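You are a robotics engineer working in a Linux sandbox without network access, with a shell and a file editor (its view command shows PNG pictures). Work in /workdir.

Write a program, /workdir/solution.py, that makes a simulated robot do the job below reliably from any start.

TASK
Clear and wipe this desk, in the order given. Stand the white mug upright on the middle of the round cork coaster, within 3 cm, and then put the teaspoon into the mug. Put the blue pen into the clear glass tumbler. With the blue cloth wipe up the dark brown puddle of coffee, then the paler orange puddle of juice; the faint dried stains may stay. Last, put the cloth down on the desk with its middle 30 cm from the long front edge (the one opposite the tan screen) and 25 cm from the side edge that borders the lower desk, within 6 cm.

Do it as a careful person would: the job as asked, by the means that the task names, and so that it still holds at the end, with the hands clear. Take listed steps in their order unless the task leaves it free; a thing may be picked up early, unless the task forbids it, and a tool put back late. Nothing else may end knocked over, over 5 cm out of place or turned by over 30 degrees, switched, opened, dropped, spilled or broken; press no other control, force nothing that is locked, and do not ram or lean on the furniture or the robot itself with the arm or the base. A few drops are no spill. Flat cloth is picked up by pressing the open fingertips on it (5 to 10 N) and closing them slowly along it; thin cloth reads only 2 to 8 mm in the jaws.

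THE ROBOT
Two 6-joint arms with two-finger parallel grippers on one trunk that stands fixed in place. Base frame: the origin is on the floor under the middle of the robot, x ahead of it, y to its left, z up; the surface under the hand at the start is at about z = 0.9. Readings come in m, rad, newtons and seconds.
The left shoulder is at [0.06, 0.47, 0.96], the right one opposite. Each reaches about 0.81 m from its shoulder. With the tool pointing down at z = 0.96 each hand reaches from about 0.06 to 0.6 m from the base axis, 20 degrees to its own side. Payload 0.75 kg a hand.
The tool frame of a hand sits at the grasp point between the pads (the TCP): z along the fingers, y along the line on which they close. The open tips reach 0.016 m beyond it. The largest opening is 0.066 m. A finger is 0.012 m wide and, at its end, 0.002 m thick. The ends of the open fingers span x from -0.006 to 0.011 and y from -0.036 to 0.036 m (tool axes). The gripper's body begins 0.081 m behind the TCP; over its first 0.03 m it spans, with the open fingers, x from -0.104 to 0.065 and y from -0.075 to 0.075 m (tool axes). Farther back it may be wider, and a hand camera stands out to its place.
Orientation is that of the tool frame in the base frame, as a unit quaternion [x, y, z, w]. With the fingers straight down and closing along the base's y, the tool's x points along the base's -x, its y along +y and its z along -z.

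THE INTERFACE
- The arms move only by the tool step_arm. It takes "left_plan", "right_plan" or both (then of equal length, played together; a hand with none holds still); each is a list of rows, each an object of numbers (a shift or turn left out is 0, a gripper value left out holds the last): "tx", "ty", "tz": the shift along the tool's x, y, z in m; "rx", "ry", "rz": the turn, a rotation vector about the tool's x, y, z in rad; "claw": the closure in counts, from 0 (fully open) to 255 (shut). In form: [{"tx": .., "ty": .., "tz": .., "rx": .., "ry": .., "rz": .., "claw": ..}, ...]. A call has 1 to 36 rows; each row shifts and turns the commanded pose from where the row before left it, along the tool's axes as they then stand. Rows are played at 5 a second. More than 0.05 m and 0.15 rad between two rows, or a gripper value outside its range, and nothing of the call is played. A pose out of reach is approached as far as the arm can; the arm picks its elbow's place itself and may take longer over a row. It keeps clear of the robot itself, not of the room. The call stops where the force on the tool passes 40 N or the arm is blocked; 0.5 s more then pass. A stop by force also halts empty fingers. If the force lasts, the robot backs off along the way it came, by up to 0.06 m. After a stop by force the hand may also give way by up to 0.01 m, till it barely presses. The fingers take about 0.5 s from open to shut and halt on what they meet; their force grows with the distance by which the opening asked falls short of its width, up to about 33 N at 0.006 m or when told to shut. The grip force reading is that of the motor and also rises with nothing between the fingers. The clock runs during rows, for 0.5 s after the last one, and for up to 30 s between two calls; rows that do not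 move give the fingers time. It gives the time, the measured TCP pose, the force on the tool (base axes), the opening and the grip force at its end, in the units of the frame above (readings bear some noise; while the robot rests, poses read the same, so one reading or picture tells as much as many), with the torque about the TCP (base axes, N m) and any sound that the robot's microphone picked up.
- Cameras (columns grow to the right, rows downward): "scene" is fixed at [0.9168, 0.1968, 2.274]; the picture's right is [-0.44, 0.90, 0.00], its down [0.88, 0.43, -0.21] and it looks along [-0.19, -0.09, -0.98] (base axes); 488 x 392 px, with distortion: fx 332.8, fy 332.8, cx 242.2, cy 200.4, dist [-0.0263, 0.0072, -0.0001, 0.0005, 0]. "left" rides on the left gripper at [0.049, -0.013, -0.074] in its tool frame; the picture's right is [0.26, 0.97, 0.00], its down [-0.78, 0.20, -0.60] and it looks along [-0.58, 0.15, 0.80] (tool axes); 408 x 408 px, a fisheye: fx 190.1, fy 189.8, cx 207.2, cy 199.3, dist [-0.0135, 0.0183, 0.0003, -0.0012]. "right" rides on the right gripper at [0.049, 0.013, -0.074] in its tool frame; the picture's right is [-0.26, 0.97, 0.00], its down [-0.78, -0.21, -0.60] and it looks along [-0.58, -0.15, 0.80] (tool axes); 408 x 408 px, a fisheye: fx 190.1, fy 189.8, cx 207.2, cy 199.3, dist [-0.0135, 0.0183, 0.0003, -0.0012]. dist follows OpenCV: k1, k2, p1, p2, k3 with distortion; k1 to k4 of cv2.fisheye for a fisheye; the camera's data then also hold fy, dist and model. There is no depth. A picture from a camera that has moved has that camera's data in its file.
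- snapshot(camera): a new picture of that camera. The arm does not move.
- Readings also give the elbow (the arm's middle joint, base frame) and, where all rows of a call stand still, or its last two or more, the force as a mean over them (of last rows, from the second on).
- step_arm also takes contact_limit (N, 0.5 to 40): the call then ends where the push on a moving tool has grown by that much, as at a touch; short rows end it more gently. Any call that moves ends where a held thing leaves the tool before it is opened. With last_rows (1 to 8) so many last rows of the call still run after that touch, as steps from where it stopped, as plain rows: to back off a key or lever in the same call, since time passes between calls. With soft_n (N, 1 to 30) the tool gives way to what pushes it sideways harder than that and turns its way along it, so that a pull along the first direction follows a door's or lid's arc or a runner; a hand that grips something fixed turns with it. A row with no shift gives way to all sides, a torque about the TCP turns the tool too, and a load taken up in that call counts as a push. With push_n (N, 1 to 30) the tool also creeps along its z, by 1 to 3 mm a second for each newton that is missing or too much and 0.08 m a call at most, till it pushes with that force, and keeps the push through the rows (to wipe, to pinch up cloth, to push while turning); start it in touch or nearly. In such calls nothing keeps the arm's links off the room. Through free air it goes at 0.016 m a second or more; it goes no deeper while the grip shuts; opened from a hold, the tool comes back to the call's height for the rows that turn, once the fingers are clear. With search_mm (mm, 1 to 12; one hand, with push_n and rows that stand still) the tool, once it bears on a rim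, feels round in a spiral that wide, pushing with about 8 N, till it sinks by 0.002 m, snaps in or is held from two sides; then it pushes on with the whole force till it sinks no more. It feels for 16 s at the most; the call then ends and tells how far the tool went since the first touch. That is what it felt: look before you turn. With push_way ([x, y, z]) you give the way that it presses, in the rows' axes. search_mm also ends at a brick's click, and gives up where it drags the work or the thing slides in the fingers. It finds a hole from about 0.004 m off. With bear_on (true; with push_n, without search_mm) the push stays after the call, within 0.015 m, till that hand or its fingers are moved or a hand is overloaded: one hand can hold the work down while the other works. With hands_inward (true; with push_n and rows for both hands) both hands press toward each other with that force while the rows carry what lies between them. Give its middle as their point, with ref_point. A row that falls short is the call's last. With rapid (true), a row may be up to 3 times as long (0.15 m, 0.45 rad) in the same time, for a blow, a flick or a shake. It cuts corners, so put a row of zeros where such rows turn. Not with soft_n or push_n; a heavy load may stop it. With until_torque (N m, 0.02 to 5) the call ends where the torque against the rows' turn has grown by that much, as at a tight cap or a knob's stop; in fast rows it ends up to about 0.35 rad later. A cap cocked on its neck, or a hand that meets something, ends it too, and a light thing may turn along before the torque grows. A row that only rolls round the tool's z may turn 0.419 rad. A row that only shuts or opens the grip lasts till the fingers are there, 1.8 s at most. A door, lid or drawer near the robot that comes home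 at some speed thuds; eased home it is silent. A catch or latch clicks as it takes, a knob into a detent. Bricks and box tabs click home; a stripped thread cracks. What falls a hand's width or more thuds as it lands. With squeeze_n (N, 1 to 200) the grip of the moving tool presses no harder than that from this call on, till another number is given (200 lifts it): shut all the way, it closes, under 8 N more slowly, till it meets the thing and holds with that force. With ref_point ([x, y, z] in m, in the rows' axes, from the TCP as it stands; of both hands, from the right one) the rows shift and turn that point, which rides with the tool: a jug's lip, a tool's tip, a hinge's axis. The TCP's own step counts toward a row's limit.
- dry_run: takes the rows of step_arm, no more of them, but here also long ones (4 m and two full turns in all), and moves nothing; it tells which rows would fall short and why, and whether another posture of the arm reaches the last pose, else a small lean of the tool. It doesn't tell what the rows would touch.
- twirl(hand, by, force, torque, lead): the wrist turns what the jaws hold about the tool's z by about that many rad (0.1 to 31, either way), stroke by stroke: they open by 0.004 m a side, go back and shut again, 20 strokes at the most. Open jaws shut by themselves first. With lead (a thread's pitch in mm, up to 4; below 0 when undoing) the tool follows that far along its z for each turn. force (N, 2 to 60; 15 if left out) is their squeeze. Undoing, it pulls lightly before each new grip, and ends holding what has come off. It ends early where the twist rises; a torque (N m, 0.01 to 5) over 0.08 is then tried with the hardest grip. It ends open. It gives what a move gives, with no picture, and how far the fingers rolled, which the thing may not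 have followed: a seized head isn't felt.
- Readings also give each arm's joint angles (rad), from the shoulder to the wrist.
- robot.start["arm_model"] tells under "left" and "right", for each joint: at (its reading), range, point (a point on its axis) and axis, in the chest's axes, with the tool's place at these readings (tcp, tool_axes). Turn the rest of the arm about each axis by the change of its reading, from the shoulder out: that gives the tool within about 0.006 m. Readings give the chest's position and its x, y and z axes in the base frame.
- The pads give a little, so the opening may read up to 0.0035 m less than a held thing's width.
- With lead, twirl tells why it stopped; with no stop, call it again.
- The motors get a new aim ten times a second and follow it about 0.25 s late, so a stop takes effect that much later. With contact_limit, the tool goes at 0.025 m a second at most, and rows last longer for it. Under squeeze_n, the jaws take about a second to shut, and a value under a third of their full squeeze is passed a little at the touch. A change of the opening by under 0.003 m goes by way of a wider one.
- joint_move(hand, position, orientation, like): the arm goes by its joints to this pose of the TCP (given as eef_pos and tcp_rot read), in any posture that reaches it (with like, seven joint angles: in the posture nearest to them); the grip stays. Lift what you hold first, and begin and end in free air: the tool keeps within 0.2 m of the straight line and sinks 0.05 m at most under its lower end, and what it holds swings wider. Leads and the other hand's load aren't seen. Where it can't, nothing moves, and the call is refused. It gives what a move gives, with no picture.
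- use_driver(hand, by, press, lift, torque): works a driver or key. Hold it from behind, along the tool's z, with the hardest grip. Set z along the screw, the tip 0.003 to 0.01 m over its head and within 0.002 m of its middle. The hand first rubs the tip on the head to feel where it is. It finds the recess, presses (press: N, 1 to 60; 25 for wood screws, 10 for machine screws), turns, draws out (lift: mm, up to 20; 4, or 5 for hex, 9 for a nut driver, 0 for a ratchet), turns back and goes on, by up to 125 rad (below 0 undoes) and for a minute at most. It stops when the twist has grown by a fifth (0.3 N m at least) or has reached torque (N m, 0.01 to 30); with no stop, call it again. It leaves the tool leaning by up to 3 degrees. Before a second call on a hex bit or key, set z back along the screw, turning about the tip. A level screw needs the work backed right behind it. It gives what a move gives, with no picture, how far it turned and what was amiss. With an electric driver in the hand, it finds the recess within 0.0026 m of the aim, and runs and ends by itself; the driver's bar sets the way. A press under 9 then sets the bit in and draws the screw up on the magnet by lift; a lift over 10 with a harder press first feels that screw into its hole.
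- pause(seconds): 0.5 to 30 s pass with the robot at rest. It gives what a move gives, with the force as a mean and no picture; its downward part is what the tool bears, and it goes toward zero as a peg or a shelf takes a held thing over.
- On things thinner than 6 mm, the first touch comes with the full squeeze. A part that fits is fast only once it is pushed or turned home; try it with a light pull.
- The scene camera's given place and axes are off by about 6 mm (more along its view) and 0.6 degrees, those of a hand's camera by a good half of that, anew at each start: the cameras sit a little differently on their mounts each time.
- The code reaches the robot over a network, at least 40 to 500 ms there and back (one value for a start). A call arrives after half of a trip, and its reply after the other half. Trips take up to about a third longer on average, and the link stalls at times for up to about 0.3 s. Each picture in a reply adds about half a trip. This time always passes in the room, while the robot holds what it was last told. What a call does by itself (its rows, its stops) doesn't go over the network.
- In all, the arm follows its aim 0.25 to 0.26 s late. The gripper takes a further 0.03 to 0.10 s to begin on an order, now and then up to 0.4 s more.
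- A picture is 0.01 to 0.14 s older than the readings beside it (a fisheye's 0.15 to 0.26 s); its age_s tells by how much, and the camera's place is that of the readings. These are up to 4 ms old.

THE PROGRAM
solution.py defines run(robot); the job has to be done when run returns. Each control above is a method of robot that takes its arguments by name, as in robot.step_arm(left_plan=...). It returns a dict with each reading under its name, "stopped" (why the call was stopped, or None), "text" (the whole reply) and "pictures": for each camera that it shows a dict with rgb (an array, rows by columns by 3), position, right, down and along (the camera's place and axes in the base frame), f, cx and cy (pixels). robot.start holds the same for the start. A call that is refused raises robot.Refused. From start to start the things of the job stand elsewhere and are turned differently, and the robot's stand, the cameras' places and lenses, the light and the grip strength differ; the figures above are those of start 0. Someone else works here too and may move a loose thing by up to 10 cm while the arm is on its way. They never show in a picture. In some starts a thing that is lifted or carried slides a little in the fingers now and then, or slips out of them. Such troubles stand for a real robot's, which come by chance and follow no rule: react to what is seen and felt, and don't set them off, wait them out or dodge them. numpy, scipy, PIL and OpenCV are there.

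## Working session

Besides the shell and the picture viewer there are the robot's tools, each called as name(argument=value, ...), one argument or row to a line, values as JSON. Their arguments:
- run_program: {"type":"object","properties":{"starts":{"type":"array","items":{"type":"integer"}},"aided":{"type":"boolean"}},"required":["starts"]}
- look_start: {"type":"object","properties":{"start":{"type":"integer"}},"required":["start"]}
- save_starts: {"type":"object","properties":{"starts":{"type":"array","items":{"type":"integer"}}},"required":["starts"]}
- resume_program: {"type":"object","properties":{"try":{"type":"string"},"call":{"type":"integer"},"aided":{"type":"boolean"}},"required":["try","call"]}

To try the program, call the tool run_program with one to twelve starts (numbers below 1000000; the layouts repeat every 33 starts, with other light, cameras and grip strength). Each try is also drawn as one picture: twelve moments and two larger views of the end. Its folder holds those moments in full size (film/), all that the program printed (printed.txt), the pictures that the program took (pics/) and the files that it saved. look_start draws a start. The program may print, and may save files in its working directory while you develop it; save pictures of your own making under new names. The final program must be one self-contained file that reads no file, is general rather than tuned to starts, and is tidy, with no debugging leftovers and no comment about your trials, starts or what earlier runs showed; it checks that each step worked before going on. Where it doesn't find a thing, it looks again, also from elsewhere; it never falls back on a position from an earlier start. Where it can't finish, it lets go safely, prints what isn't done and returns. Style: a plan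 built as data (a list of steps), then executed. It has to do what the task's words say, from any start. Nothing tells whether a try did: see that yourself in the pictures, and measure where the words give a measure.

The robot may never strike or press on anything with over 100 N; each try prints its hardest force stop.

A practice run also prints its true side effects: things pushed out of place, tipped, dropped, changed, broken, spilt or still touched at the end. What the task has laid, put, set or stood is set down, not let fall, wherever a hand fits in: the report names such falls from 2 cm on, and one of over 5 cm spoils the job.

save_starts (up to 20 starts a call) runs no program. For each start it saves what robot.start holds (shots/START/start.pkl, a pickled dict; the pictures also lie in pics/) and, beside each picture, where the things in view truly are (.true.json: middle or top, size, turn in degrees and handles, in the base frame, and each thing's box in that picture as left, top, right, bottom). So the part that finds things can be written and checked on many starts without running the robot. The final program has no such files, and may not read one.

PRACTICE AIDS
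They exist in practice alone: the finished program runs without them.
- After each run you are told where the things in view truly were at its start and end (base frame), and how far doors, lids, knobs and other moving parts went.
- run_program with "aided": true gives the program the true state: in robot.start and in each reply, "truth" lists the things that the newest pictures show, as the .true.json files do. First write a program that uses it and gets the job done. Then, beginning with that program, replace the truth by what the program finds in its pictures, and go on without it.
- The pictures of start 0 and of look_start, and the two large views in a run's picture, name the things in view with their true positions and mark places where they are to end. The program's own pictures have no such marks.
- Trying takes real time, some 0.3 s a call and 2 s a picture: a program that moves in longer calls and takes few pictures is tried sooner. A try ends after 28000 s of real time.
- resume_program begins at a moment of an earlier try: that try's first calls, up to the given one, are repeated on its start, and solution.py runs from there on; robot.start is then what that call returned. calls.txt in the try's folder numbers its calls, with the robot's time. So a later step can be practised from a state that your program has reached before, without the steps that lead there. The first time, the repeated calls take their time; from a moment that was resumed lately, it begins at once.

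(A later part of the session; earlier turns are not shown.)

```bash
cd /workdir && sed -n 620,1180p solution.py
```

```text
        area = spread(votes, ring(grid, 0, COASTER_RADIUS - 0.001)) * np.pi * COASTER_RADIUS ** 2
        xy, best = grid.peak(area * (grid.distance(mug.xy) < 0.06))
        return Thing(xy, 0.0, best * 1e3, xy + COASTER_RADIUS * circle(32)) if best > 4e-5 else None

    def bare_coaster(self):
        cork = ramp(self.view.tone[..., 1], 0.15, 0.35) * ramp(self.view.tone[..., 0], -0.65, -0.45)
        level = DESK_Z + COASTER_HEIGHT
        cork, usable = (cork * self.usable()).astype(np.float32), self.usable()
        flat, free = (self.view.top(self.grid, level, image)[0] for image in (cork, usable))
        kernel = ring(self.grid, 0.02, 0.048)
        xy, fill = self.grid.peak(spread(flat, kernel) / (spread(free, kernel) + 0.2) * (self.inset > 0.02))
        if fill < 0.4:
            return None
        spokes = circle(48)[:, None] * np.array([-0.004, -0.002, 0.002, 0.004])[:, None]

        def border(xy):
            points = at_height(xy + COASTER_RADIUS * circle(48)[:, None] + spokes, level - 0.002)
            drop = np.maximum(self.view.at(points, cork)[0] @ (0.5, 0.5, -0.5, -0.5), 0)
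            shown = self.view.at(points, usable)[0][:, 1:].min(1)
            return (drop * shown).sum() / (shown.sum() + 10)

        starts = xy + np.vstack([[0, 0], 0.008 * circle(8), 0.016 * circle(12)])
        xy, score = climb(border, max(starts, key=border), (0.004, 0.004))
        return Thing(xy, 0.0, score, xy + COASTER_RADIUS * circle(32)) if score > 0.2 else None

    def puddles(self):
        """The coffee and the juice; either may be None."""
        wet = self.free() & (self.tone[..., 1] > 0.42) & (self.inset > 0.004)
        found = dict.fromkeys(PUDDLES)
        for patch in self.patches(morph(wet, cv2.MORPH_CLOSE, self.cells(0.006))):
            inside = wet & (self.grid.distance(patch.xy) < 0.02)
            if patch.area > 4e-4 and inside.any():
                name = "coffee" if np.median(self.tone[inside, 0]) < -0.7 else "juice"
                found[name] = found[name] or patch
        return found

    def mug(self):
        view, free = self.view, (self.view.seen & (self.taken == 0)).astype(np.float32)
        light, warmth = view.tone[..., 0], view.tone[..., 1]
        white = (ramp(warmth, -0.015, -0.07) * ramp(warmth, -0.5, -0.35) * ramp(light, -0.6, -0.35)).astype(np.float32)
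        shade = ramp(light, 0.1, -0.4) * ramp(warmth, -0.5, -0.35)

        def share(image, inner, outer, unseen):
            """The mean over what shows of a ring at the rim's level; what is hidden tends to `unseen`."""
            shown, total = (spread(view.top(self.grid, self.base + MUG_HEIGHT, layer)[0], ring(self.grid, inner, outer))
                            for layer in (free, image * free))
            return (total + 0.15 * unseen) / (shown + 0.15)

        rough = (share(white, 0.034, 0.038, 0) - 0.6 * share(white, 0.045, 0.051, 0)) * \
            share(shade, 0, 0.03, 0.5) * self.vacant
        fits = []
        for _ in range(6):
            xy, fill = self.grid.peak(rough)
            near = self.grid.distance(xy) < 0.04
            if fill > 0.04:
                starts = self.grid.xy[::2, ::2][(near & (rough > 0.6 * fill))[::2, ::2]]
                xy, score = climb(self.rim_match, max([xy, *starts], key=self.rim_match), (0.002, 0.002), 3)
                fits.append(Thing(xy, 0.0, score * np.sqrt(fill), base=self.base))
            rough = rough * ~near
        mug = max(fits, key=lambda fit: fit.score, default=None)
        return replace(mug, angle=self.handle(mug.xy)) if mug and mug.score > 0.09 else None

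    def rim_match(self, xy):
        """How well the picture shows a mug's pale, thin rim around this spot."""
        level = self.base + MUG_HEIGHT
        step = max(0.0045, 1.6 * self.view.grain(at_height(xy, level)))
        radii = MUG_RADIUS - MUG_WALL / 2 + np.array([-step, 0, step])
        tone, seen = self.view.at(at_height(xy + circle(48)[:, None] * radii[:, None], level))
        inner = np.clip(tone[:, 1, 0] - tone[:, 0, 0], -0.1, 0.2)
        outer = np.clip(tone[:, 1, 0] - tone[:, 2, 0] + tone[:, 2, 1] - tone[:, 1, 1], -0.1, 0.2)
        pale = ramp(tone[:, 1, 0], -0.6, -0.3) * ramp(np.abs(tone[:, 1, 1] + 0.15), 0.25, 0.15)
        shown = seen.all(1)
        return (shown * pale * (inner + outer + 2 * np.minimum(inner, outer))).sum() / (0.6 * shown.sum() + 9.6)

    def handle(self, xy):
        """The direction in which a mug's handle stands out: a pale strip with duller ground on
        both sides, or else hidden behind the body."""
        view, loop = self.view, np.array([[0.05, 0.079], [0.057, 0.079], [0.064, 0.075], [0.07, 0.066], [0.073, 0.055]])
        flat = xy + circle(72)[:, None] * loop[:, :1]
        points = at_height(flat, self.base) + loop[:, 1:] * UP
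        across = np.cross(at_height(circle(72), 0), unit(points.mean((0, 1)) - view.pose.p))
        across *= (0.009 + view.grain(points[0, 0])) / np.linalg.norm(across, axis=1, keepdims=True)
        tone, seen = view.at(points + np.array([0, 1, -1])[:, None, None, None] * across[:, None])
        pale = np.clip(tone[..., 0], -0.25, 0.3) - 3 * np.clip(tone[..., 1], -0.12, 0.02)
        strip = np.clip(pale[0] - 0.75 * pale[1:].max(0) - 0.25 * pale[1:].min(0), -0.1, 0.35)
        behind = (view.at(points, self.view.outline_of(cup_points(Thing(xy, base=self.base))))[0] > 0.5) & \
            (circle(72) @ unit(view.pose.p[:2] - xy) < -0.3)[:, None]
        total = np.where(behind | ~seen.all(0), 0.05, strip * ramp(tone[0, ..., 1], -0.35, -0.25)).mean(1)
        return float(wrap(np.argmax(total + 0.5 * (np.roll(total, 1) + np.roll(total, -1))) * np.pi / 36))

    def tumbler(self):
        view, level = self.view, DESK_Z + GLASS_HEIGHT
        marks = ramp(-self.detail()[..., 0], 0.02, 0.12).astype(np.float32)
        usable = self.usable()

        def ring_score(z, radius):
            dark, use = (view.top(self.grid, z, image)[0] for image in (marks * usable, usable))
            means = [spread(dark, k) / (spread(use, k) + 0.2) for k in
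                     (ring(self.grid, r - 0.0008, r + 0.0008) for r in radius + np.array([-0.008, 0, 0.008]))]
            return means[1] - 0.5 * (means[0] + means[2])

        rough = ring_score(level, GLASS_RADIUS - 0.001) + 0.5 * ring_score(DESK_Z + 0.012, 0.027)
        xy, score = self.grid.peak(rough * self.vacant)
        if score < 0.25:
            return None
        soft = blur(marks * usable, 0.7)
        rim = (GLASS_RADIUS - 0.001) * circle(64)
        xy, _ = climb(lambda xy: view.at(at_height(xy + rim, level), soft)[0].mean(), xy, (0.001, 0.001), 2)
        return Thing(xy, 0.0, score)

    def stick(self, parts, least):
        """The best match of a long thing, given as (image, weight, points along and across it)."""
        level = DESK_Z + 0.005
        parts = [(image.astype(np.float32), weight, points) for image, weight, points in parts]
        maps = [blur(self.view.top(self.grid, level, image)[0], self.cells(0.0015)) for image, _, _ in parts]

        def turned(points, angle):
            return points @ np.array([heading(angle), leftward(heading(angle))])

        def match(state):
            return sum(weight * self.view.at(at_height(state[:2] + turned(points, state[2]), level),
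                                             image)[0].mean() for image, weight, points in parts)

        marked = (blur(maps[0], self.cells(0.008)) * (self.inset > 0))[::2, ::2]
        centres = self.grid.xy[::2, ::2].reshape(-1, 2)[np.argsort(marked, axis=None)[-700:]]
        peaks = []
        for angle in np.radians(np.arange(0, 360, 5)):
            total = sum(weight * sample(flat, self.grid.index(centres[:, None] + turned(points, angle))).mean(1)
                        for flat, (_, weight, points) in zip(maps, parts))
            peaks.append((total.max(), *centres[total.argmax()], angle))
        fits = [climb(match, peak[1:], (0.003, 0.003, 0.04), 3) for peak in sorted(peaks)[-4:]]
        state, score = max(fits, key=lambda fit: fit[1])
        return Thing(state[:2], float(wrap(state[2])), score) if score > least else None

    def pen(self):
        light, warmth = self.view.tone[..., 0], self.view.tone[..., 1]
        blue = ramp(warmth, -0.15, -0.6) * self.usable(morph(self.on_desk, cv2.MORPH_DILATE, 4))
        dark = ramp(light, -0.2, -0.8) * np.maximum(self.usable(), blue)
        return self.stick([(blue, 0.6, strip(-0.066, 0.018, 0.002)), (dark, 0.5, strip(-0.066, 0.06, 0.002)),
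                           (blue, -0.15, strip(0.03, 0.06, 0.002)),
                           (np.maximum(blue, dark), -0.8, np.vstack([
                               strip(-0.06, 0.06, 0.015), strip(-0.086, -0.078, 0.002),
                               strip(0.074, 0.082, 0.002)]))], 0.25)

    def spoon(self):
        light, warmth, _ = np.moveaxis(self.detail(), -1, 0)
        steel = ramp(np.hypot(light / 0.3, np.minimum(warmth, 0) / 0.12), 0.15, 1.0) * \
            ramp(np.abs(warmth), 0.45, 0.25) * self.usable()
        bowl = np.vstack([circle(12) * (0.017, 0.01), circle(6) * (0.008, 0.005)]) + (0.048, 0)
        around = np.vstack([strip(-0.07, 0.014, 0.014), strip(-0.086, -0.078, 0.002),
                            (circle(16) * (0.031, 0.023) + (0.048, 0))[np.r_[0:7, 10:16]]])
        return self.stick([(steel, 0.6, strip(-0.067, 0.026, 0.0015)), (steel, 0.4, bowl),
                           (steel, -1.0, around)], 0.3)


def strip(start, end, half_width):
    return np.array([[s, w] for s in np.arange(start, end + 1e-6, 0.004) for w in (-half_width, half_width)])


def change_at(before, after, cup):
    """By how much (in square metres of a plain mark) a cup's inside and the space above it differ
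    between two pictures of the fixed camera."""
    region = after.outline_of(cup_room(cup)) & before.seen & after.seen
    change = blur(after.tone[..., 0] - before.tone[..., 0], 0.6)
    return float((ramp(np.abs(change - blur(change, 3)), 0.06, 0.2) * region).sum()) * after.grain(at_height(cup.xy, 1)) ** 2


def mug_edges(eye):
    """The curves along which a mug shows edges to an eye, in the mug's axes. The near lip comes
    first, and each runs with the china on the same side."""
    toward, width = bearing(eye), np.arccos(min(MUG_RADIUS / norm(eye[:2]), 0.9))
    near = heading(toward + width * np.linspace(-1, 1, 14)).T
    far = -heading(toward + (np.pi - width) * np.linspace(-1, 1, 14)).T
    left, right = (np.linspace(at_height(MUG_RADIUS * near[i], 0.01), at_height(MUG_RADIUS * near[i], MUG_HEIGHT - 0.002), 14)
                   for i in (0, -1))
    lip = at_height((MUG_RADIUS - 0.0035 * (eye[2] > MUG_HEIGHT)) * near, MUG_HEIGHT)
    return np.array([lip[::-1], at_height(MUG_RADIUS * near, 0.006), left[::-1], right,
                     at_height(MUG_RADIUS * far, MUG_HEIGHT - 0.002)])


def held_mug(view, tool, expected):
    """The pose of a mug in the hand whose camera took the picture; None if it does not show.
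    From the expected pose it may have slid, and swung about the pinch."""
    pinch, seen = tool.apply((0.004, 0, 0.004)), view.seen.astype(np.float32)
    light, warmth = view.tone[..., 0], view.tone[..., 1]
    china = blur(ramp(warmth, 0.08, 0.0) * ramp(warmth, -0.45, -0.3) * ramp(light, -1.1, -0.7), 1)

    def posed(state):
        R = rotation(state[2:])
        return Pose(pinch + R @ (expected.p - pinch) + state[0] * UP + state[1] * tool.R[:, 1], R @ expected.R)

    def match(slopes, state):
        pose = posed(state)
        uv = view.project(pose.apply(mug_edges(pose.inverse().apply(view.pose.p))))
        along = np.gradient(uv, axis=1)
        length = np.linalg.norm(along, axis=-1) + 1e-9
        along /= length[..., None]
        inward, slope = along[..., ::-1] * (1, -1), sample(slopes, uv).reshape(*uv.shape, 2)
        across, lengthwise = (np.linalg.norm((way[..., None] * slope).sum(-2), axis=-1) for way in (inward, along))
        weight = np.vstack([2 * length[:1], (length * sample(seen, uv))[1:]])
        edge = (across - 1.5 * lengthwise).clip(0) / (across + 1) * sample(china, uv + 4 * inward)
        return (weight * edge).sum() / (weight.sum() + 100) - 0.015 * norm(state / (0.015, 0.005, 0.2, 0.2, 0.2)) ** 2

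    coarse, fine = (partial(match, gain * np.dstack(np.gradient(blur(view.tone[..., :2] * (1, 1.5), sigma), axis=(1, 0))))
                    for sigma, gain in ((3.0, 200), (1.2, 100)))
    starts = np.random.default_rng(0).normal((-0.003, 0, 0, 0, 0), (0.01, 0.002, 0.1, 0.1, 0.2), (1500, 5))
    steps = np.array([0.003, 0.002, 0.04, 0.04, 0.06])
    fits = [climb(fine, climb(coarse, start, steps, 2)[0], steps / 3, 2) for start in sorted(starts, key=coarse)[-10:]]
    state, score = max(fits, key=lambda fit: fit[1])
    return posed(state) if score > 0.22 else None


def held_spoon(before, view, tool, expected):
    """The pose of an upright spoon in the hand, by the mark that its bowl adds to an earlier picture
    of the fixed camera, where that plainly shows it to have swung about the pinch; else None."""
    pinch, change = tool.apply((0.004, 0, TIP - 0.006)), view.tone - before.tone
    usable = (before.seen & view.seen).astype(np.float32)
    change = np.linalg.norm((blur(change, 0.7) - blur_within(change, usable, 5)) * (1, 1.5, 0), axis=-1)
    marks = (ramp(change, 0.04, 0.16) * usable).astype(np.float32)

    def posed(swing, slant):
        R = rotation(swing * tool.R[:, 1] + slant * tool.R[:, 2])
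        return Pose(pinch + R @ (expected.p - pinch), R @ expected.R)

    def match(swing, slant):
        bowl = view.project(posed(swing, slant).apply([(0.04, 0, 0), (0.056, 0, 0)]))
        inner, outer = (bowl[:, None] + pixels * circle(12) for pixels in (1.3, 6.5))
        return sample(marks, inner).mean() - sample(marks, outer).sum() / (sample(usable, outer).sum() + 1) - \
            0.1 * swing ** 2 - 3 * slant ** 2

    fits = [(match(*state), *state) for state in product(np.arange(-0.72, 0.73, 0.04), np.arange(-0.12, 0.13, 0.04))]
    score, swing, _ = max(fits)
    unswung = max(fit[0] for fit in fits if abs(fit[1]) < 0.13)
    return posed(swing, 0.0) if abs(swing) > 0.22 and score > max(unswung, 0.1) + 0.25 else None


SOUGHT = ("cloth", "mug", "coaster", "puddles", "pen", "tumbler", "spoon")


def find_things(view, desk, names=SOUGHT, known=None, near=None):
    """The things of these names that a picture shows, beside those that are known."""
    survey, things = Survey(view, desk, near), {}
    for name, thing in (known or {}).items():
        survey.blot_thing(name, thing)
    for name in names:
        found = getattr(survey, name)()
        for key, thing in (found if name == "puddles" else {name: found}).items():
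            if thing is not None:
                things[key] = thing
                survey.blot_thing(key, thing)
    mug, coaster = things.get("mug"), things.get("coaster") or (known or {}).get("coaster")
    if mug and coaster and norm(mug.xy - coaster.xy) < COASTER_RADIUS:
< truncated lines 253-264 >
... desk has to be looked at again."""


class Rubbing(Setback):
    """A stop by force on a stretched arm, where the joints' friction alone can read that high."""


def joint_lag(q, rising, weight):
    """How far each joint's reading stays from its command after moving up or down its scale,
    by friction and under the weight (N) in the hand."""
    own = 4.4 * np.sin(q[1] + UPPER_ARM_KINK) + 4.2 * np.sin(q[1] + q[2])
    extra = weight * (UPPER_ARM * np.sin(q[1] + UPPER_ARM_KINK) + FOREARM * np.sin(q[1] + q[2]) +
                      HAND * np.sin(q[1] + q[2] + q[4]))
    when_rising = np.array([-0.002, 0.002 + 0.0055 * extra, -0.002 + 0.001 * weight, -0.004, -0.002, -0.003])
    when_falling = np.array([0.003, 0.006 + 0.0047 * own + 0.01 * extra, 0.012 + 0.001 * weight, 0.003, 0.005, 0.003])
    return np.where(rising, when_rising, when_falling)


class Arm:
    """One arm. Poses and joint angles given to it are true ones: it takes off the calibrated
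    joint offsets and leads each joint by what friction will hold back."""

    def __init__(self, robot, side):
        self.robot, self.side = robot, side
        self.offsets = np.zeros(6)
        self.take(robot.start)
        self.command = forward(side, self.reading)
        self.mount = self.command.inverse() @ View(robot.start["pictures"][side]).pose
        self.rising = np.ones(6, bool)
        self.trim = np.zeros((2, 6))
        self.lead = np.zeros(6)
        self.weight = 0.0
        self.in_step = self.rubs = False
        self.aim = self.q

    def take(self, reply):
        self.reading = np.delete(np.array(reply[f"{self.side}_joint angles"], float), 2)
        self.gap = reply[f"{self.side}_finger_gap"]
        self.force = np.array(reply.get(f"{self.side}_mean force") or reply[f"{self.side}_contact_force"])

    @property
    def q(self):
        return self.reading + self.offsets

    @property
    def pose(self):
        return forward(self.side, self.q)

    def heed(self, reply):
        self.take(reply)
        why = reply["stopped"] or ("out of reach" if "out of reach" in reply["text"] else None)
        if why:
            self.in_step = False
            kind = Rubbing if "force" in why and self.q[2] < STRETCHED else Setback
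            raise kind(f"the {self.side} arm stopped: {why}")

    def send(self, rows):
        for first in range(0, len(rows), 36):
            self.heed(self.robot.step_arm(**{f"{self.side}_plan": rows[first:first + 36]}))

    def command_joints(self, order):
        self.command, self.in_step = forward(self.side, order), True
        self.heed(self.robot.joint_move(hand=self.side, position=self.command.p.tolist(),
                                        orientation=Rotation.from_matrix(self.command.R).as_quat().tolist(),
                                        like=np.insert(order, 2, 0.0).tolist()))

    def relax(self):
        """Command the arm to where it is: it presses no more, and its command is known."""
        self.lead, self.aim = np.zeros(6), self.q
        self.command_joints(self.reading)

    def rows_to(self, target):
        """Rows that take the command to this pose."""
        step = self.command.inverse() @ target
        turn = turn_of(step.R)
        count = int(max(norm(step.p) / 0.049, norm(turn) / 0.148)) + 1
        self.command = target
        return [dict(zip(("tx", "ty", "tz", "rx", "ry", "rz"), map(float, (
            *rotation(turn * i / count).T @ step.p / count, *turn / count)))) for i in range(count)]

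    def paced(self, path, speed):
        """Waypoints along a path, one for each row, with a soft start and end."""
        poses = [forward(self.side, q) for q in path]
        effort = np.cumsum([0] + [max(norm(b.p - a.p), 0.33 * norm(turn_of(a.R.T @ b.R))) + 1e-9
                                  for a, b in zip(poses, poses[1:])])
        count = int(np.ceil(effort[-1] / (speed * 0.2)))
        pace = np.minimum(np.minimum(np.arange(count + 2), np.arange(count + 2)[::-1]) + 1, 3.0) \
            if count > 2 else np.ones(count)
        marks = np.cumsum(pace) / pace.sum() * effort[-1]
        return np.stack([np.interp(marks, effort, column) for column in path.T], 1)

    def follow(self, path, speed=0.2, gap=None, free=True, rest=0):
        """Move along joint waypoints. `free` says that the tool touches nothing at the end."""
        if not self.in_step:
            self.relax()
        turning_point = self.q if free else self.aim
        waypoints = self.paced(np.vstack([turning_point, path]), speed)
        orders, asked = [], np.zeros(6, bool)
        for q in waypoints:
            moved = np.abs(q - turning_point) > 0.003
            self.rising = np.where(moved, q > turning_point, self.rising)
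            turning_point, asked = np.where(moved, q, turning_point), asked | moved
            lag = joint_lag(q, self.rising, self.weight) + np.where(self.rising, *self.trim)
            self.lead = np.where(asked, -lag, self.lead)
            orders.append(np.clip(q - self.offsets + self.lead, JOINT_MIN - 0.01, JOINT_MAX))
        self.aim = waypoints[-1]
        self.play(waypoints, orders, gap, rest)
        if free:
            for row, direction in zip(self.trim, (self.rising, ~self.rising)):
                row += 0.7 * np.clip(self.q - self.aim, -0.015, 0.015) * (asked & direction)
            self.trim = np.clip(self.trim, -0.03, 0.03)

    def play(self, waypoints, orders, gap, rest):
        """Send joint commands as rows. Once rubbing has stopped this arm, it makes its stretched
        moves in short joint moves, and the tool has to keep up with each."""
        first = 0
        if not (self.rubs and waypoints[:, 2].min() < STRETCHED):
            rows = [row for order in orders for row in self.rows_to(forward(self.side, order))]
            if gap is not None:
                rows[0]["claw"] = claw_for(gap)
            with suppress(Rubbing):
                return self.send(rows + [{"tx": 0.0}] * rest)
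            self.rubs, first = True, np.abs(waypoints - self.q).sum(1).argmin()
        if gap is not None and abs(gap - self.gap) > 0.002:
            self.grip(gap)
        for q, order in zip(waypoints[first:], orders[first:]):
            for _ in range(4):
                with suppress(Rubbing):
                    self.command_joints(order)
                    break
            if norm(self.pose.p - forward(self.side, q).p) > 0.03:
                self.relax()
                raise Setback(f"the {self.side} arm is blocked")

    def line(self, start, end):
        """Joint waypoints of a straight move; None where it leaves the reach."""
        turn = turn_of(end.R @ start.R.T)
        count = int(max(norm(end.p - start.p) / 0.01, norm(turn) / 0.05)) + 1
        path = [joints_for(self.side, start.moved((end.p - start.p) * s, turn * s))
                for s in np.arange(1, count + 1) / count]
        return None if any(q is None or not within_limits(q) for q in path) else np.array(path)

    def glide(self, end, speed=0.1, gap=None, free=True, rest=0):
        """Move in a straight line."""
        path = self.line(self.pose if free else forward(self.side, self.aim), end)
        if path is None:
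            raise Setback(f"the {self.side} arm cannot reach that far")
        self.follow(path, speed, gap, free, rest)

    def reach_first(self, *poses, speed=0.07):
        """Move in a straight line to the first of these poses that is within reach."""
        for pose in poses:
            path = self.line(self.pose, pose)
            if path is not None:
                return self.follow(path, speed)

    def withdraw(self, *shifts):
        self.reach_first(*map(self.pose.moved, shifts))

    def touch(self, pose, way=-UP, ease=True):
        """Go to a pose and on along the way, till the tool no longer follows or is pushed back.
        Tells whether it has met something; `ease` then takes the push off again."""
        friction = max(-self.force @ way, 6.5)
        for beyond in np.arange(0, 0.034, 0.003):
            before = self.pose.p
            self.glide(pose.moved(beyond * way), 0.03, free=False)
            short = (pose.p - self.pose.p) @ way + beyond
            stalled = (self.pose.p - before) @ way < 0.0012 and short > 0.004
            if stalled or (short > 0.0015 and -self.force @ way > friction + 6):
                if ease:
                    self.relax()
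                return True
        return False

    def grip(self, gap, steps=1):
        """Open or shut the jaws to this gap, in so many rows; go on from where a stop leaves them."""
        for _ in range(steps + 1):
            claws = np.linspace(claw_for(self.gap), claw_for(gap), steps + 1)[1:]
            with suppress(Setback):
                return self.send([{"claw": int(round(c))} for c in claws] + [{"tx": 0.0}] * 2)
            steps = max(steps // 2, 1)
        raise Setback(f"the {self.side} jaws do not move as told")


def claw_for(gap):
    return int(np.clip(round(255 * (1 - gap / FULL_GAP)), 0, 255))


def within_limits(q, margin=0.0):
    return bool(np.all(q >= JOINT_MIN + margin * np.array([1, 1, 0.2, 1, 1, 1])) and
                np.all(q <= JOINT_MAX - margin * np.array([1, 0.2, 1, 1, 0.5, 1])))


# ---------------------------------------------------------------------------------------------
# Calibration: joint offsets, hand camera mounts and the scene camera's pose, fitted together so
# that the hand cameras and the scene camera agree on the outlines that they see on the desk
# ---------------------------------------------------------------------------------------------
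SCENE_DOUBT = [0.006, 0.006, 0.01] + [0.008] * 3
ARM_DOUBT = [0.015, 0.02, 0.02, 0.04, 0.035, 0.05] + [0.0035] * 3 + [0.005] * 3
POSE_DOUBT = np.array([0.001] * 3 + [0.003] * 3)


def slopes(function, x):
    """A function's value and its numerical Jacobian."""
    value = function(x)
    return value, np.stack([(function(x + 1e-5 * e) - value) / 1e-5 for e in np.eye(len(x))], 1)


def landmarks(desk, things):
    """Points on outlines: their place, outward normal, kind (index of `marks`) and doubt."""
    groups = []
    sides, fronts = np.arange(0.02, 1.0, 0.02), np.arange(0.02, 0.3, 0.02)
    groups.append((desk.place(sides, 0.0), -desk.inward, DESK_Z, 0, 0.007))
    groups.append((desk.place(0.0, fronts), -desk.along, DESK_Z, 0, 0.007))
    if "coaster" in things:
        groups.append((things["coaster"].xy + COASTER_RADIUS * circle(24), circle(24), DESK_Z + 0.004, 1, 0.004))
    for name in {"coffee", "juice"} & set(things):
        outline = things[name].outline
        groups.append((outline[(outline @ circle(16).T).argmax(0)], circle(16), DESK_Z, 1, 0.006))
    if "pen" in things:
        along = heading(things["pen"].angle)
        for across in (leftward(along), -leftward(along)):
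            spots = things["pen"].xy + np.linspace(-0.05, 0.045, 6)[:, None] * along + 0.005 * across
            groups.append((spots, across, DESK_Z + 0.005, 2, 0.005))
    return tuple(map(np.concatenate, zip(*[
        (at_height(xy, z), at_height(np.broadcast_to(normal, xy.shape), 0),
         np.full(len(xy), kind), np.full(len(xy), doubt)) for xy, normal, z, kind, doubt in groups])))


def marks(view):
    """Images that are high on the bare desk, on cork or puddles, and on the pen."""
    light, warmth, _ = np.moveaxis(view.tone, -1, 0)
    return np.dstack([ramp(light, -0.7, -0.1) * ramp(np.abs(warmth), 0.2, 0.05), ramp(warmth, 0.15, 0.4),
                      ramp(light, -0.2, -0.7) * ramp(warmth, 0.1, -0.1)]).astype(np.float32)


def match_outlines(view, image, points, normals, kinds, reach):
    """Where the view shows each outline point, searched along its normal, and which were found."""
    steps = np.linspace(-reach, reach, 25)
    values, seen = view.at(points[:, None] + steps[:, None] * normals[:, None], image)
    values = values[np.arange(len(kinds)), :, kinds]
    fall = -np.gradient(cv2.GaussianBlur(values, (9, 1), 1.5), axis=1)
    peak, index = fall.argmax(1)[:, None], np.arange(25)
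    weights = np.maximum(fall - 0.5 * fall.max(1, keepdims=True), 0) * (np.abs(index - peak) < 6)
    drop = np.where(index <= peak, values, 0).max(1) - np.where(index >= peak, values, 1).min(1)
    found = seen.all(1) & (drop > 0.4) & (peak[:, 0] % 24 > 0)
    return view.project(points + (weights @ steps / (weights.sum(1) + 1e-9))[:, None] * normals), found


def meet_plane(pose, rays, heights):
    rays = rays @ pose.R.T
    return pose.p + rays * ((heights - pose.p[2]) / np.minimum(rays[:, 2], -1e-3))[:, None]


class Calibration:
    def __init__(self, arms, scene_pose):
        self.arms, self.given_scene = arms, scene_pose
        self.given_mount = {side: arm.mount for side, arm in arms.items()}
        self.slot = {side: slice(6 + 12 * i, 18 + 12 * i) for i, side in enumerate(arms)}
        self.doubt = np.array(SCENE_DOUBT + ARM_DOUBT * len(arms))
        self.x = np.zeros(len(self.doubt))
        self.sightings, self.tips = [], {}

    def scene_pose(self, x=None):
        x = self.x if x is None else x
        return self.given_scene.moved(x[:3], x[3:6])

    def mount(self, side, x):
        return self.given_mount[side].moved(x[self.slot[side]][6:9], x[self.slot[side]][9:])

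    def camera_pose(self, side, reading, x):
        return forward(side, reading + x[self.slot[side]][:6]) @ self.mount(side, x)

    def sight(self, side, reading, view, outlines, search):
        """Match one hand picture with the outlines, first turning it to its best fit."""
        points, normals, kinds, doubt = outlines
        view.pose = start = self.camera_pose(side, reading, self.x)
        image = marks(view)
        soft, rows = blur(image, 2.5), np.arange(len(kinds))

        def agreement(turn):
            view.pose = start.moved(0.0, turn)
            values, seen = view.at(np.stack([points - 0.012 * normals, points + 0.012 * normals]), soft)
            return ((values[0] - values[1])[rows, kinds] * seen.all(0)) @ np.array([0.6, 1, 0])[kinds] - \
                0.5 * (turn @ turn) / 0.07 ** 2

        tilts = np.radians(np.arange(-search, search + 1, 2))
        x = np.r_[np.zeros(3), max((np.array([a, b, c]) for a in tilts for b in tilts
                                    for c in tilts[1::3] if search), key=agreement, default=np.zeros(3))]
        prior = np.diag(1 / np.array([0.012] * 3 + [0.07] * 3) ** 2)
        for reach in (0.025, 0.015, 0.008, 0.007):
            view.pose = start.moved(x[:3], x[3:])
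            uv, found = match_outlines(view, image, points, normals, kinds, reach)
            rays, P, N = view.own_rays(uv[found]), points[found], normals[found]
            grain = 0.001 / (np.linalg.norm(view.project(P + 0.001 * N) - view.project(P), axis=1) + 1e-3)
            sigma = doubt[found] * np.hypot(1, grain / 0.003)
            for _ in range(3):
                miss, J = slopes(lambda x: ((meet_plane(start.moved(x[:3], x[3:]), rays, P[:, 2]) - P) * N).sum(1), x)
```

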